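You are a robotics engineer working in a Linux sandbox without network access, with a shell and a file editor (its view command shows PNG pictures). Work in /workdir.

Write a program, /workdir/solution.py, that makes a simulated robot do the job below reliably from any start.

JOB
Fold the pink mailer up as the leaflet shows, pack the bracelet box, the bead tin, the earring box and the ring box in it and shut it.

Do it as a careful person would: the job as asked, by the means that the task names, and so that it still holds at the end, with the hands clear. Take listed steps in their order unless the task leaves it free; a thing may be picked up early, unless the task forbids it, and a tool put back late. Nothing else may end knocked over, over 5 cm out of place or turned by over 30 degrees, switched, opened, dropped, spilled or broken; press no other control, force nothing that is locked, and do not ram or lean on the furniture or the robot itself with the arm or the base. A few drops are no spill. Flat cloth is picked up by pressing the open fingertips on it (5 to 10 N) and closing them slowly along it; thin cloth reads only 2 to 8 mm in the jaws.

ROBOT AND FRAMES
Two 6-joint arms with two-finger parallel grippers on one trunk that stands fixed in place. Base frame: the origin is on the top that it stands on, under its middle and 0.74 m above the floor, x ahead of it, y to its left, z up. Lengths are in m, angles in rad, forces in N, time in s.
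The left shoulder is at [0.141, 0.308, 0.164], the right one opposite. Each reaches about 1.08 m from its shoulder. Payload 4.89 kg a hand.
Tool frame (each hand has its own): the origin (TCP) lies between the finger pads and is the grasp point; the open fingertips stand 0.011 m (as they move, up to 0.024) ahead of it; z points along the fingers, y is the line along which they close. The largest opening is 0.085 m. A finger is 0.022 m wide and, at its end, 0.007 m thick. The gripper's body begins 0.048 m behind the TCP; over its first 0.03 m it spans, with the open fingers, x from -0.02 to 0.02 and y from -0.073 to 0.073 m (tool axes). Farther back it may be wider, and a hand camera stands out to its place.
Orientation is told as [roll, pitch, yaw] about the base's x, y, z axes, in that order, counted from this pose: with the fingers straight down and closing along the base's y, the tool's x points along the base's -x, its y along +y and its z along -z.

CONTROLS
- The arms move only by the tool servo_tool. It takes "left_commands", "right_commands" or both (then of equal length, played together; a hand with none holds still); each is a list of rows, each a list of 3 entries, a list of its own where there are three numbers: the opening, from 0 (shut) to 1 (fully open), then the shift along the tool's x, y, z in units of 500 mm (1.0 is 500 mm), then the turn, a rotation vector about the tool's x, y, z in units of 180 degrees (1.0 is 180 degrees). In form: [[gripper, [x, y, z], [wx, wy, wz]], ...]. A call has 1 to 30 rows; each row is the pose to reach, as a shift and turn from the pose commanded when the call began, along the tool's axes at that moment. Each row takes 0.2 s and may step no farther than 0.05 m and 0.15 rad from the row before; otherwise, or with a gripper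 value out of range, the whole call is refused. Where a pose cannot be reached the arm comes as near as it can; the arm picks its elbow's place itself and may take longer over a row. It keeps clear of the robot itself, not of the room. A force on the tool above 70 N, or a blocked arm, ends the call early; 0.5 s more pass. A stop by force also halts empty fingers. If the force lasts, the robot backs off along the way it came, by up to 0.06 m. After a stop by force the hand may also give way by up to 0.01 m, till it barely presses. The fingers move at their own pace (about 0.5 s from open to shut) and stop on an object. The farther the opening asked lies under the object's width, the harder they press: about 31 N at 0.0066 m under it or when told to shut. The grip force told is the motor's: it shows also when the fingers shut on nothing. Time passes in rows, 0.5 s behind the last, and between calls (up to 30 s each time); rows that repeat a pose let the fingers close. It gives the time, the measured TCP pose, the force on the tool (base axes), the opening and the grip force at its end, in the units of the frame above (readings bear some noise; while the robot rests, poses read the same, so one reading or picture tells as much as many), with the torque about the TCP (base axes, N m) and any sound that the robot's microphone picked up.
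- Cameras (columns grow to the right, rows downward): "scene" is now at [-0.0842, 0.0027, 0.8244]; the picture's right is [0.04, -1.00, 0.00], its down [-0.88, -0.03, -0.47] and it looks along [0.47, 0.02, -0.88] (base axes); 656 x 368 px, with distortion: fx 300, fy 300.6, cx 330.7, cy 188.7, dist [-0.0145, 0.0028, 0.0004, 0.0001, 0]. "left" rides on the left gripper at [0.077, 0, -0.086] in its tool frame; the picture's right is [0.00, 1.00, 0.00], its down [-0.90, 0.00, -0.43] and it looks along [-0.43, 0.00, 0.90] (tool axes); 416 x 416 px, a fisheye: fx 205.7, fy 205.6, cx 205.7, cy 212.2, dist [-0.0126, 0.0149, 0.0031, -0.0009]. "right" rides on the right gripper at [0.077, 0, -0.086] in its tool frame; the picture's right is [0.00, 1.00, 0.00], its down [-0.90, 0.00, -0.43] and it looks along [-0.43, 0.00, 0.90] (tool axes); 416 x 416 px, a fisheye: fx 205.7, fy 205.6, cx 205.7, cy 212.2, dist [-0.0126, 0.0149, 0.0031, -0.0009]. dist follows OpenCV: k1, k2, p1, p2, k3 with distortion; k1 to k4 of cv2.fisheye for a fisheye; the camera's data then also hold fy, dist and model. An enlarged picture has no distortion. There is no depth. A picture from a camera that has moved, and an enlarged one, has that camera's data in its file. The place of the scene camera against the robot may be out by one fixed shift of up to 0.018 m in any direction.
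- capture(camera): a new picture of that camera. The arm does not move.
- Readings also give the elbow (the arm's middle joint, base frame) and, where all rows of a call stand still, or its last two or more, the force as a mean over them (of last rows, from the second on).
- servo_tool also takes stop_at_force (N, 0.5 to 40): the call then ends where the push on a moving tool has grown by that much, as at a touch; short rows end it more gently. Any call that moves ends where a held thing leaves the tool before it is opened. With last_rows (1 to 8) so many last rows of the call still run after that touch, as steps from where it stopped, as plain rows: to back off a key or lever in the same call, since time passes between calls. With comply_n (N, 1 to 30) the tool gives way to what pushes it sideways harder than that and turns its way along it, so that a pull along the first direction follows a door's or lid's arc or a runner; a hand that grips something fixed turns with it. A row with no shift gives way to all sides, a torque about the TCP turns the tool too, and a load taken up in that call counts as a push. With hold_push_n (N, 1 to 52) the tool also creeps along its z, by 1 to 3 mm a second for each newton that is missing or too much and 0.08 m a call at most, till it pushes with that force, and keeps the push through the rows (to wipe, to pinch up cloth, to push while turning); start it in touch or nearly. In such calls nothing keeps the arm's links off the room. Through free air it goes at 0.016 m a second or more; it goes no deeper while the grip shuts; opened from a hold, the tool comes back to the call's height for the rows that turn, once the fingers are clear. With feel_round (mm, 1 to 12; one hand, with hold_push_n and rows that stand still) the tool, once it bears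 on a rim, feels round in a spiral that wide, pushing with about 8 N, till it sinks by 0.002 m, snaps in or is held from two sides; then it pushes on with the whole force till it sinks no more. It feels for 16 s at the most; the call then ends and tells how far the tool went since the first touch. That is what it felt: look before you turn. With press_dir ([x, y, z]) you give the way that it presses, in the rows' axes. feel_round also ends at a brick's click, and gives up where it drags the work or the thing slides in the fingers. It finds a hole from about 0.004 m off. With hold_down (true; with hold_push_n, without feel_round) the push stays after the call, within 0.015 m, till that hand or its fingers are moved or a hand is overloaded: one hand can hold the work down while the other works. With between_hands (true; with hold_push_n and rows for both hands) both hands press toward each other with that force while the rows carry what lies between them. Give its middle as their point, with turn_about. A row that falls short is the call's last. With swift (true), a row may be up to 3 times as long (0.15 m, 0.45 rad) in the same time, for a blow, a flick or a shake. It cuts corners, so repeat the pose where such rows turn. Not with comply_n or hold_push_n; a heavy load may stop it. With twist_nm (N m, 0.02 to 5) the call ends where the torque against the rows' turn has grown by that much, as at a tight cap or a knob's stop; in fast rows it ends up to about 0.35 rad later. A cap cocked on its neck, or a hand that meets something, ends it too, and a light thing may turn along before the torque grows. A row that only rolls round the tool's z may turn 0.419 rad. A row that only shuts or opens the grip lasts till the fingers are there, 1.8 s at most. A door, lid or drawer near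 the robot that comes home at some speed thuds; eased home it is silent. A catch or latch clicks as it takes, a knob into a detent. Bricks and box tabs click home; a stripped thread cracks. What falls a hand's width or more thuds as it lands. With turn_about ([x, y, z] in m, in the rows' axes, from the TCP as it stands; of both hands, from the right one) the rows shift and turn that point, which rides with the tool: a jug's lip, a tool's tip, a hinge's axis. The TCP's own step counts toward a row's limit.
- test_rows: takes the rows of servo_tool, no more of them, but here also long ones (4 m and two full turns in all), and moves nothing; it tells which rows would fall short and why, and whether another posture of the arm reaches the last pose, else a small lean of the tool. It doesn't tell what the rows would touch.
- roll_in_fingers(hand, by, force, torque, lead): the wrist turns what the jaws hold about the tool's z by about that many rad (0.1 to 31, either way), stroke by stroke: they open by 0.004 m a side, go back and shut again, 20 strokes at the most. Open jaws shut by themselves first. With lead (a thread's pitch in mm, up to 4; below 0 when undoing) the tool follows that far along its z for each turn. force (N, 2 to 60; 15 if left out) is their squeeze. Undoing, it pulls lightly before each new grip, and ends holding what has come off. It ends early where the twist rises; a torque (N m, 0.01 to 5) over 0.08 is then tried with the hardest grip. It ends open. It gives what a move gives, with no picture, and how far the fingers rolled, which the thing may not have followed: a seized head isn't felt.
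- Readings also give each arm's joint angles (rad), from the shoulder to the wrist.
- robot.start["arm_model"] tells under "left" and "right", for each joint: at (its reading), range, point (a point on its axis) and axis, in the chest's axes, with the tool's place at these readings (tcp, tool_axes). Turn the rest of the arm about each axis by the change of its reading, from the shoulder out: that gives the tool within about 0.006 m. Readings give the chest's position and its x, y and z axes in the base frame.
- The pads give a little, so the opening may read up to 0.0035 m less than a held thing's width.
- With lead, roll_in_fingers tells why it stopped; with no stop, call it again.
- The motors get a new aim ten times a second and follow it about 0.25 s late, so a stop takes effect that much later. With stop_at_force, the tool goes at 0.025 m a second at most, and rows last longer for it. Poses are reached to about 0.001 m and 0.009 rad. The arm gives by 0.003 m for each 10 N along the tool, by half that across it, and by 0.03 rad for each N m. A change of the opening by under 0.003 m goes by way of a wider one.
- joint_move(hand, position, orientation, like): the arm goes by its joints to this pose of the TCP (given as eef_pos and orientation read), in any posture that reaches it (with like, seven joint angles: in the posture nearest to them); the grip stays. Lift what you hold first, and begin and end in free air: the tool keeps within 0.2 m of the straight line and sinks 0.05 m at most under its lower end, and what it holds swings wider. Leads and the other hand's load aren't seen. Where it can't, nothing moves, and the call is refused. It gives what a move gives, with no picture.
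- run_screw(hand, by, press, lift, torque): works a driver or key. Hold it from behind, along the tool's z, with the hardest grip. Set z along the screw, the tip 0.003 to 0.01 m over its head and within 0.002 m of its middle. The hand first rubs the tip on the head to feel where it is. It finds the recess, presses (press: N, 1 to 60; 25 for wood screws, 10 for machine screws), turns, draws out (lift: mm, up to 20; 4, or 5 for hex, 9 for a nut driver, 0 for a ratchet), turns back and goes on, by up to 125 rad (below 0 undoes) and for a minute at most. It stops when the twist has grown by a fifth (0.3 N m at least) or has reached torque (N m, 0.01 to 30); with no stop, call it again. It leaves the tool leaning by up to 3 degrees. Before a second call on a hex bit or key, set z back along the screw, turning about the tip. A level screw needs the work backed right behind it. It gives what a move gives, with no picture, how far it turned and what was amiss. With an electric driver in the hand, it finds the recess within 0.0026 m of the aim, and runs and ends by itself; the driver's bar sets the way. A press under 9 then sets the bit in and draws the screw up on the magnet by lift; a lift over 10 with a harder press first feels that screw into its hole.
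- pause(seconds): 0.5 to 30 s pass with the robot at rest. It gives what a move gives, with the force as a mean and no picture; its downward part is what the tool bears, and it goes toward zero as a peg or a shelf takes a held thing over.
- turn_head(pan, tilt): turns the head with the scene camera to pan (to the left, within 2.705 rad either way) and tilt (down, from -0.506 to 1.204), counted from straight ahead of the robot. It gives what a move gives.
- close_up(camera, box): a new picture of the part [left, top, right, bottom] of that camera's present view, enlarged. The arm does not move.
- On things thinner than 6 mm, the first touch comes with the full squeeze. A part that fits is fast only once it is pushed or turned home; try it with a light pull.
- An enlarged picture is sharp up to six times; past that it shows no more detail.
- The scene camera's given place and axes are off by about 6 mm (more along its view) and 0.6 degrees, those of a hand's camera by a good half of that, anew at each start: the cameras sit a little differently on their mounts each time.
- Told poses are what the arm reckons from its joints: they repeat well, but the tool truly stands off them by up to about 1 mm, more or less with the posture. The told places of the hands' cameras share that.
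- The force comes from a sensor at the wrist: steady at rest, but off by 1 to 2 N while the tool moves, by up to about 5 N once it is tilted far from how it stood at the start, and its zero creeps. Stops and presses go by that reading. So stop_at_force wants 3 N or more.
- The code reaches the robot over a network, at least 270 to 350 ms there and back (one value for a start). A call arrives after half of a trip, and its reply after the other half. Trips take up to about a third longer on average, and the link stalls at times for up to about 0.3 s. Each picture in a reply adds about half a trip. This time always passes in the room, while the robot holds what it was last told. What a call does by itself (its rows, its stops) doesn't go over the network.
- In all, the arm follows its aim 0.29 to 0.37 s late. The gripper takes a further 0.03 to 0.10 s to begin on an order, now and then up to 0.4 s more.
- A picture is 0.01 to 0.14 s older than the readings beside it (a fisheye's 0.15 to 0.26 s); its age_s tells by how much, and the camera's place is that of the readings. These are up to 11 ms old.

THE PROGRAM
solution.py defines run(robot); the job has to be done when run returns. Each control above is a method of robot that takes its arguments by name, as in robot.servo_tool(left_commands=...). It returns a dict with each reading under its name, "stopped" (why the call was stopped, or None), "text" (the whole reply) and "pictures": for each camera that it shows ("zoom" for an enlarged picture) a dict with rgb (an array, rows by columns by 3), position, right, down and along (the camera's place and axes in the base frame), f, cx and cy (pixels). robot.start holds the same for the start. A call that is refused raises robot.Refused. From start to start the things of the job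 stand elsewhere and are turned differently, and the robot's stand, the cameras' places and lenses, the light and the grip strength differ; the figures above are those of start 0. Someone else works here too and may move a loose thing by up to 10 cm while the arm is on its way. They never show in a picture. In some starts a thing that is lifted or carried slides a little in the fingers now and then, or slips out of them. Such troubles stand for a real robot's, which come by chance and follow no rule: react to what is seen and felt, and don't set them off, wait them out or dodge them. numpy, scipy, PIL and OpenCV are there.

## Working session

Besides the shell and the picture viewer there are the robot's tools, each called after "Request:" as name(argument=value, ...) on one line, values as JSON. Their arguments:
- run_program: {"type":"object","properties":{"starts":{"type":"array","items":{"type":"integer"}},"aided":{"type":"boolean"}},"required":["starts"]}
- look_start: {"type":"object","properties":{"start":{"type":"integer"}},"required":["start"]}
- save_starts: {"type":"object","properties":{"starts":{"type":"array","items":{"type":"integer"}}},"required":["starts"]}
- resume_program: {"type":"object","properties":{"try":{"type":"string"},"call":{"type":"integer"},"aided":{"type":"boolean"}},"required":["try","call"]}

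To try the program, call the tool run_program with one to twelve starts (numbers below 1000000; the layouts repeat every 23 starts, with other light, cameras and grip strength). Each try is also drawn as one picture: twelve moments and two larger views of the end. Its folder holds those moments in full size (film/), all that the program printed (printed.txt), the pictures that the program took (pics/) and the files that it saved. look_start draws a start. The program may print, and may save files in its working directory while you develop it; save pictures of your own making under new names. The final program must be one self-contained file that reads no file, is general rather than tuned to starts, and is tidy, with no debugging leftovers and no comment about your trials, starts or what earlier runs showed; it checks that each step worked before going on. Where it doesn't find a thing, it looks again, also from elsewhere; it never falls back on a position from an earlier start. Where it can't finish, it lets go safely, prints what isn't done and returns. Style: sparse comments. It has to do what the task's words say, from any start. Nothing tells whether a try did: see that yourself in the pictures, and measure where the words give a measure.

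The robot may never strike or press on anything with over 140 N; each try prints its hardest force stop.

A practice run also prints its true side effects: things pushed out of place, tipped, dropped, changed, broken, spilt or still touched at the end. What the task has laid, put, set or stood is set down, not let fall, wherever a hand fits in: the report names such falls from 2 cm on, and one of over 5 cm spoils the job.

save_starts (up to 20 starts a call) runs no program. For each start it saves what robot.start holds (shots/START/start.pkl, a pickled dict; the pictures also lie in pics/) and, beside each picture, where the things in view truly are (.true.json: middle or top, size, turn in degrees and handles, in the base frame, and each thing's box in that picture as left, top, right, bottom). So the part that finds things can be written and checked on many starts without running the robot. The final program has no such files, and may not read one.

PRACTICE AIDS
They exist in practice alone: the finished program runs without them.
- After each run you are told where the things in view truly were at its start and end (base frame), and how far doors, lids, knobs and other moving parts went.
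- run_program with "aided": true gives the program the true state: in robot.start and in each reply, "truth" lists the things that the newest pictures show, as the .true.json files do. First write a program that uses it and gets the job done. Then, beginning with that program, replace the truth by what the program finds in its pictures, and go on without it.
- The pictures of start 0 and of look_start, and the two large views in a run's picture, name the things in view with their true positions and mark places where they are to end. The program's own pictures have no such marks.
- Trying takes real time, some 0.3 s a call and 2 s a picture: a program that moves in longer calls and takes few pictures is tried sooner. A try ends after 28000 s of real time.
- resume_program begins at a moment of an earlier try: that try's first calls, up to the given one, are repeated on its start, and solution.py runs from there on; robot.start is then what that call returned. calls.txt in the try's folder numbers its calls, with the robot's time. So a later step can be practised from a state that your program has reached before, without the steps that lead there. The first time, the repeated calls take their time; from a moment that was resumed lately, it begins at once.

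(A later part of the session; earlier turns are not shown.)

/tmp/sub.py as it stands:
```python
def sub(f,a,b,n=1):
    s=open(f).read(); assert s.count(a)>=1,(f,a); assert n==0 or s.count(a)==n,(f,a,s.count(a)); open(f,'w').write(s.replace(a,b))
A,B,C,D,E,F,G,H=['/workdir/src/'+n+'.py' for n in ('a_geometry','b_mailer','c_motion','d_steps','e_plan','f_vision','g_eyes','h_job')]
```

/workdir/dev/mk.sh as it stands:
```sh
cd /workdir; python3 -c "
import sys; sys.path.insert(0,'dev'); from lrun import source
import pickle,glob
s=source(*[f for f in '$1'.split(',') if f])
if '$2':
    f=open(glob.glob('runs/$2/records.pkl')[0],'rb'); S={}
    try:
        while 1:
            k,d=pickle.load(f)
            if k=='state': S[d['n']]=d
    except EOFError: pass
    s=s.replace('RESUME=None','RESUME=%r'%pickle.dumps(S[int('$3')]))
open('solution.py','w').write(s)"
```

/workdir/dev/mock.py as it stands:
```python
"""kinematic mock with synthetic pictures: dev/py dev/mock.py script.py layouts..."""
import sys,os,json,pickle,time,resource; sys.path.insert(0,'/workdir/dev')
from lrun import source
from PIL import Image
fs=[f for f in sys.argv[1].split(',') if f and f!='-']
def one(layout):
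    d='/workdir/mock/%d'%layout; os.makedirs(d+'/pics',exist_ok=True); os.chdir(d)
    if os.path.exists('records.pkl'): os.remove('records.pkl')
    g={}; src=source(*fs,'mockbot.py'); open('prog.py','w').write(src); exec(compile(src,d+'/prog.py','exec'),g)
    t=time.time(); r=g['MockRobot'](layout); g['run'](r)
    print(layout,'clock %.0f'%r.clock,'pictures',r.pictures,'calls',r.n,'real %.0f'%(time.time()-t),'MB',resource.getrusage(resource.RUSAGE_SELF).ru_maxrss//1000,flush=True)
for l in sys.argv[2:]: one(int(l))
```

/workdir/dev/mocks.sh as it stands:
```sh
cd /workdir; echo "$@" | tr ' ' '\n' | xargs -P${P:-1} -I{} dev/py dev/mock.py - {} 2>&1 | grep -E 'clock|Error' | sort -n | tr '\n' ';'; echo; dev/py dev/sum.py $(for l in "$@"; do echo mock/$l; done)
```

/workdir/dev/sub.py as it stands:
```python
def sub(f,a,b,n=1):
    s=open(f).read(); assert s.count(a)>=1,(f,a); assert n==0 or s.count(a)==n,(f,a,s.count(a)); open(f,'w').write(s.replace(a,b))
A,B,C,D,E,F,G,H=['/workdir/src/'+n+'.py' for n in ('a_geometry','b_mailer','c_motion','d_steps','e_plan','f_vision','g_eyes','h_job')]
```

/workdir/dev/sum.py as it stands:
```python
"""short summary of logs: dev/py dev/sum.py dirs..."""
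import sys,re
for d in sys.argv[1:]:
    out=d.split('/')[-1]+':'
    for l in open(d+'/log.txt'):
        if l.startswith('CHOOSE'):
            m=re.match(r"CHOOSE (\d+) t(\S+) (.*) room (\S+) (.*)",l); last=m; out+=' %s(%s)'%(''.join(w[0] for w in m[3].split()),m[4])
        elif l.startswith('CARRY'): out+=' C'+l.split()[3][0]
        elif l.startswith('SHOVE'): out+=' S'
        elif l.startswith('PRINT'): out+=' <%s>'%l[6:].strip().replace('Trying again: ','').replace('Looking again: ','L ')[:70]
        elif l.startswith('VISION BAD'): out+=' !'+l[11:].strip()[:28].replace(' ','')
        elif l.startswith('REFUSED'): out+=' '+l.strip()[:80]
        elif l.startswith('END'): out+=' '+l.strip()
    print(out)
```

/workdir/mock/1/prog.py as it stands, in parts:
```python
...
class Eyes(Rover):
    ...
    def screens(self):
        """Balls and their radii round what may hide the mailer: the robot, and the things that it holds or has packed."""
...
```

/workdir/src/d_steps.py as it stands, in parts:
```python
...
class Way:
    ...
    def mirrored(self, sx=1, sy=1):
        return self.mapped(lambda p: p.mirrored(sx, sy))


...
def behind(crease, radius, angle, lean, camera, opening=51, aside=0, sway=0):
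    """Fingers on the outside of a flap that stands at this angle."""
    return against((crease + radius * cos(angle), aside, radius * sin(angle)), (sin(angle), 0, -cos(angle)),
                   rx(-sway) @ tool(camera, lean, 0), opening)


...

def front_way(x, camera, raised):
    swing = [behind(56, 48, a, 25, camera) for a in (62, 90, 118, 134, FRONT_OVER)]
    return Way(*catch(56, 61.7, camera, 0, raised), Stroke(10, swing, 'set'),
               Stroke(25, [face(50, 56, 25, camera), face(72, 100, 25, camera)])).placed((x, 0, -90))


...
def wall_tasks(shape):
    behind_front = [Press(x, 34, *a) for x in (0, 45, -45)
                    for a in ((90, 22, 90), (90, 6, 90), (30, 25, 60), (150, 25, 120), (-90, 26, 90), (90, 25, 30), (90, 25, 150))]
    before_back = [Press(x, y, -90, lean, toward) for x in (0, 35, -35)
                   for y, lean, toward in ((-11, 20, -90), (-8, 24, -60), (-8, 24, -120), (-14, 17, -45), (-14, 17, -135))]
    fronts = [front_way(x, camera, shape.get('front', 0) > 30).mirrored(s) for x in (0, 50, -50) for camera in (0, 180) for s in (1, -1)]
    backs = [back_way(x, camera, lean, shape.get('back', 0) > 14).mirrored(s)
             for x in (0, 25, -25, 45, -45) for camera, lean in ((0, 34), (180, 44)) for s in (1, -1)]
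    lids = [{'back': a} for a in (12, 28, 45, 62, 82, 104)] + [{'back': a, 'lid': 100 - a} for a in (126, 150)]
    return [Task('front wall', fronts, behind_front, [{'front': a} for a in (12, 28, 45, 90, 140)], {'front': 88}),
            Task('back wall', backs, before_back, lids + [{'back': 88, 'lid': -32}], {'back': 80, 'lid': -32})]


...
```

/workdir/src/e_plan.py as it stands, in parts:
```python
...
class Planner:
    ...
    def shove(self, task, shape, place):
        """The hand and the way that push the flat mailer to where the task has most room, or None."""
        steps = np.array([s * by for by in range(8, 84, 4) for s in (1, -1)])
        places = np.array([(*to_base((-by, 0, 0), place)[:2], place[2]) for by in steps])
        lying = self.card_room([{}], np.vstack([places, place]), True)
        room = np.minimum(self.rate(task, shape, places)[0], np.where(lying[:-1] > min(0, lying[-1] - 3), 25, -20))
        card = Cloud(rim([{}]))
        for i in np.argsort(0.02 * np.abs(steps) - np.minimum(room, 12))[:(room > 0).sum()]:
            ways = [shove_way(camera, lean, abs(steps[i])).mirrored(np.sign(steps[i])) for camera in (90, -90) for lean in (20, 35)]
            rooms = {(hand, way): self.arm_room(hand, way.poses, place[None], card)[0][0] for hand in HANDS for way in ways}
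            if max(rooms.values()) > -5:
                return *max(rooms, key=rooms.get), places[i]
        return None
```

```bash
cd /tmp; cat > /tmp/e11.py <<'EOF'
from sub import *
sub(D,"def front_way(x, camera, raised):\n    swing = [behind(56, 48, a, 25, camera)","def front_way(x, lean, camera, raised):\n    swing = [behind(56, 48, a, lean, camera)")
sub(D,"fronts = [front_way(x, camera, shape.get('front', 0) > 30).mirrored(s) for x in (0, 50, -50) for camera in (0, 180) for s in (1, -1)]",
"fronts = [front_way(x, lean, camera, shape.get('front', 0) > 30).mirrored(s)\n              for x, lean in ((0, 25), (50, 25), (-50, 25), (50, 15), (-50, 15)) for camera in (0, 180) for s in (1, -1)]")
sub(E,"range(8, 84, 4)","range(4, 84, 4)")
EOF
python3 e11.py; cd /workdir; cp -r src bak/src_041; P=2 timeout 570 bash dev/mocks.sh 17 0 2>&1 | cut -c1-330 | tail -n +2; bash dev/mk.sh ""
```

```text
17: fw(-6) S fw(2) bw(-11) Cl bw(4) rbe(-20) Cr rbe(24) rfe(14) lbe(3) lfe(12) low(14) row(25) liw(25) riw(-20) Cr riw(16) rw(21) lw(25) t(24) bb(16) bt(25) eb(25) rb(25) l(-20) Cr l(22) <The mailer is folded, packed and shut.> END 399 t766/102/90
0: fw(25) bw(-20) Cr bw(10) rfe(11) lbe(15) lfe(25) rbe(-20) Cr rbe(12) low(16) row(14) liw(10) riw(15) rw(14) lw(12) t(10) bb(12) bt(13) eb(13) rb(13) l(13) <The mailer is folded, packed and shut.> END 369 t733/86/78
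```

```bash
cd /workdir; ls; ls runs | tail -20; wc -l src/*.py; head -c 600 solution.py
```

```text
bak
dev
log.txt
m1.log
m1.png
m2.log
m2.png
mock
mocks2.log
pics
runs
shots
solution.py
src
start0
states.json
states.pkl
038_start19
038_start2
038_start20
038_start21
038_start3
038_start4
038_start5
039_start23
039_start24
039_start32
039_start35
039_start48
039_start49
039_start56
039_start60
039_start7
039_start73
039_start74
039_start8
040_start8
  272 src/a_geometry.py
   72 src/b_mailer.py
  170 src/c_motion.py
  360 src/d_steps.py
  230 src/e_plan.py
  325 src/f_vision.py
  219 src/g_eyes.py
  297 src/h_job.py
 1945 total
"""Folds the pink mailer, packs the four things in it and shuts it. Lengths are in mm, angles in degrees."""
import collections
import contextlib
import functools
import itertools

import cv2
import numpy as np
from scipy import ndimage, sparse
from scipy.spatial import ConvexHull, cKDTree
from scipy.spatial.transform import Rotation

HANDS = ('left', 'right')
OTHER = {'left': 'right', 'right': 'left'}
X, Y, Z = np.eye(3)
DOWN = np.diag([-1., 1., -1.])
FLIP_Y = np.array([1., -1., 1.])


class Failed(Exception):
    """A step cannot be done."""


class OutOfReach(Failed):
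    """The robot keeps
```

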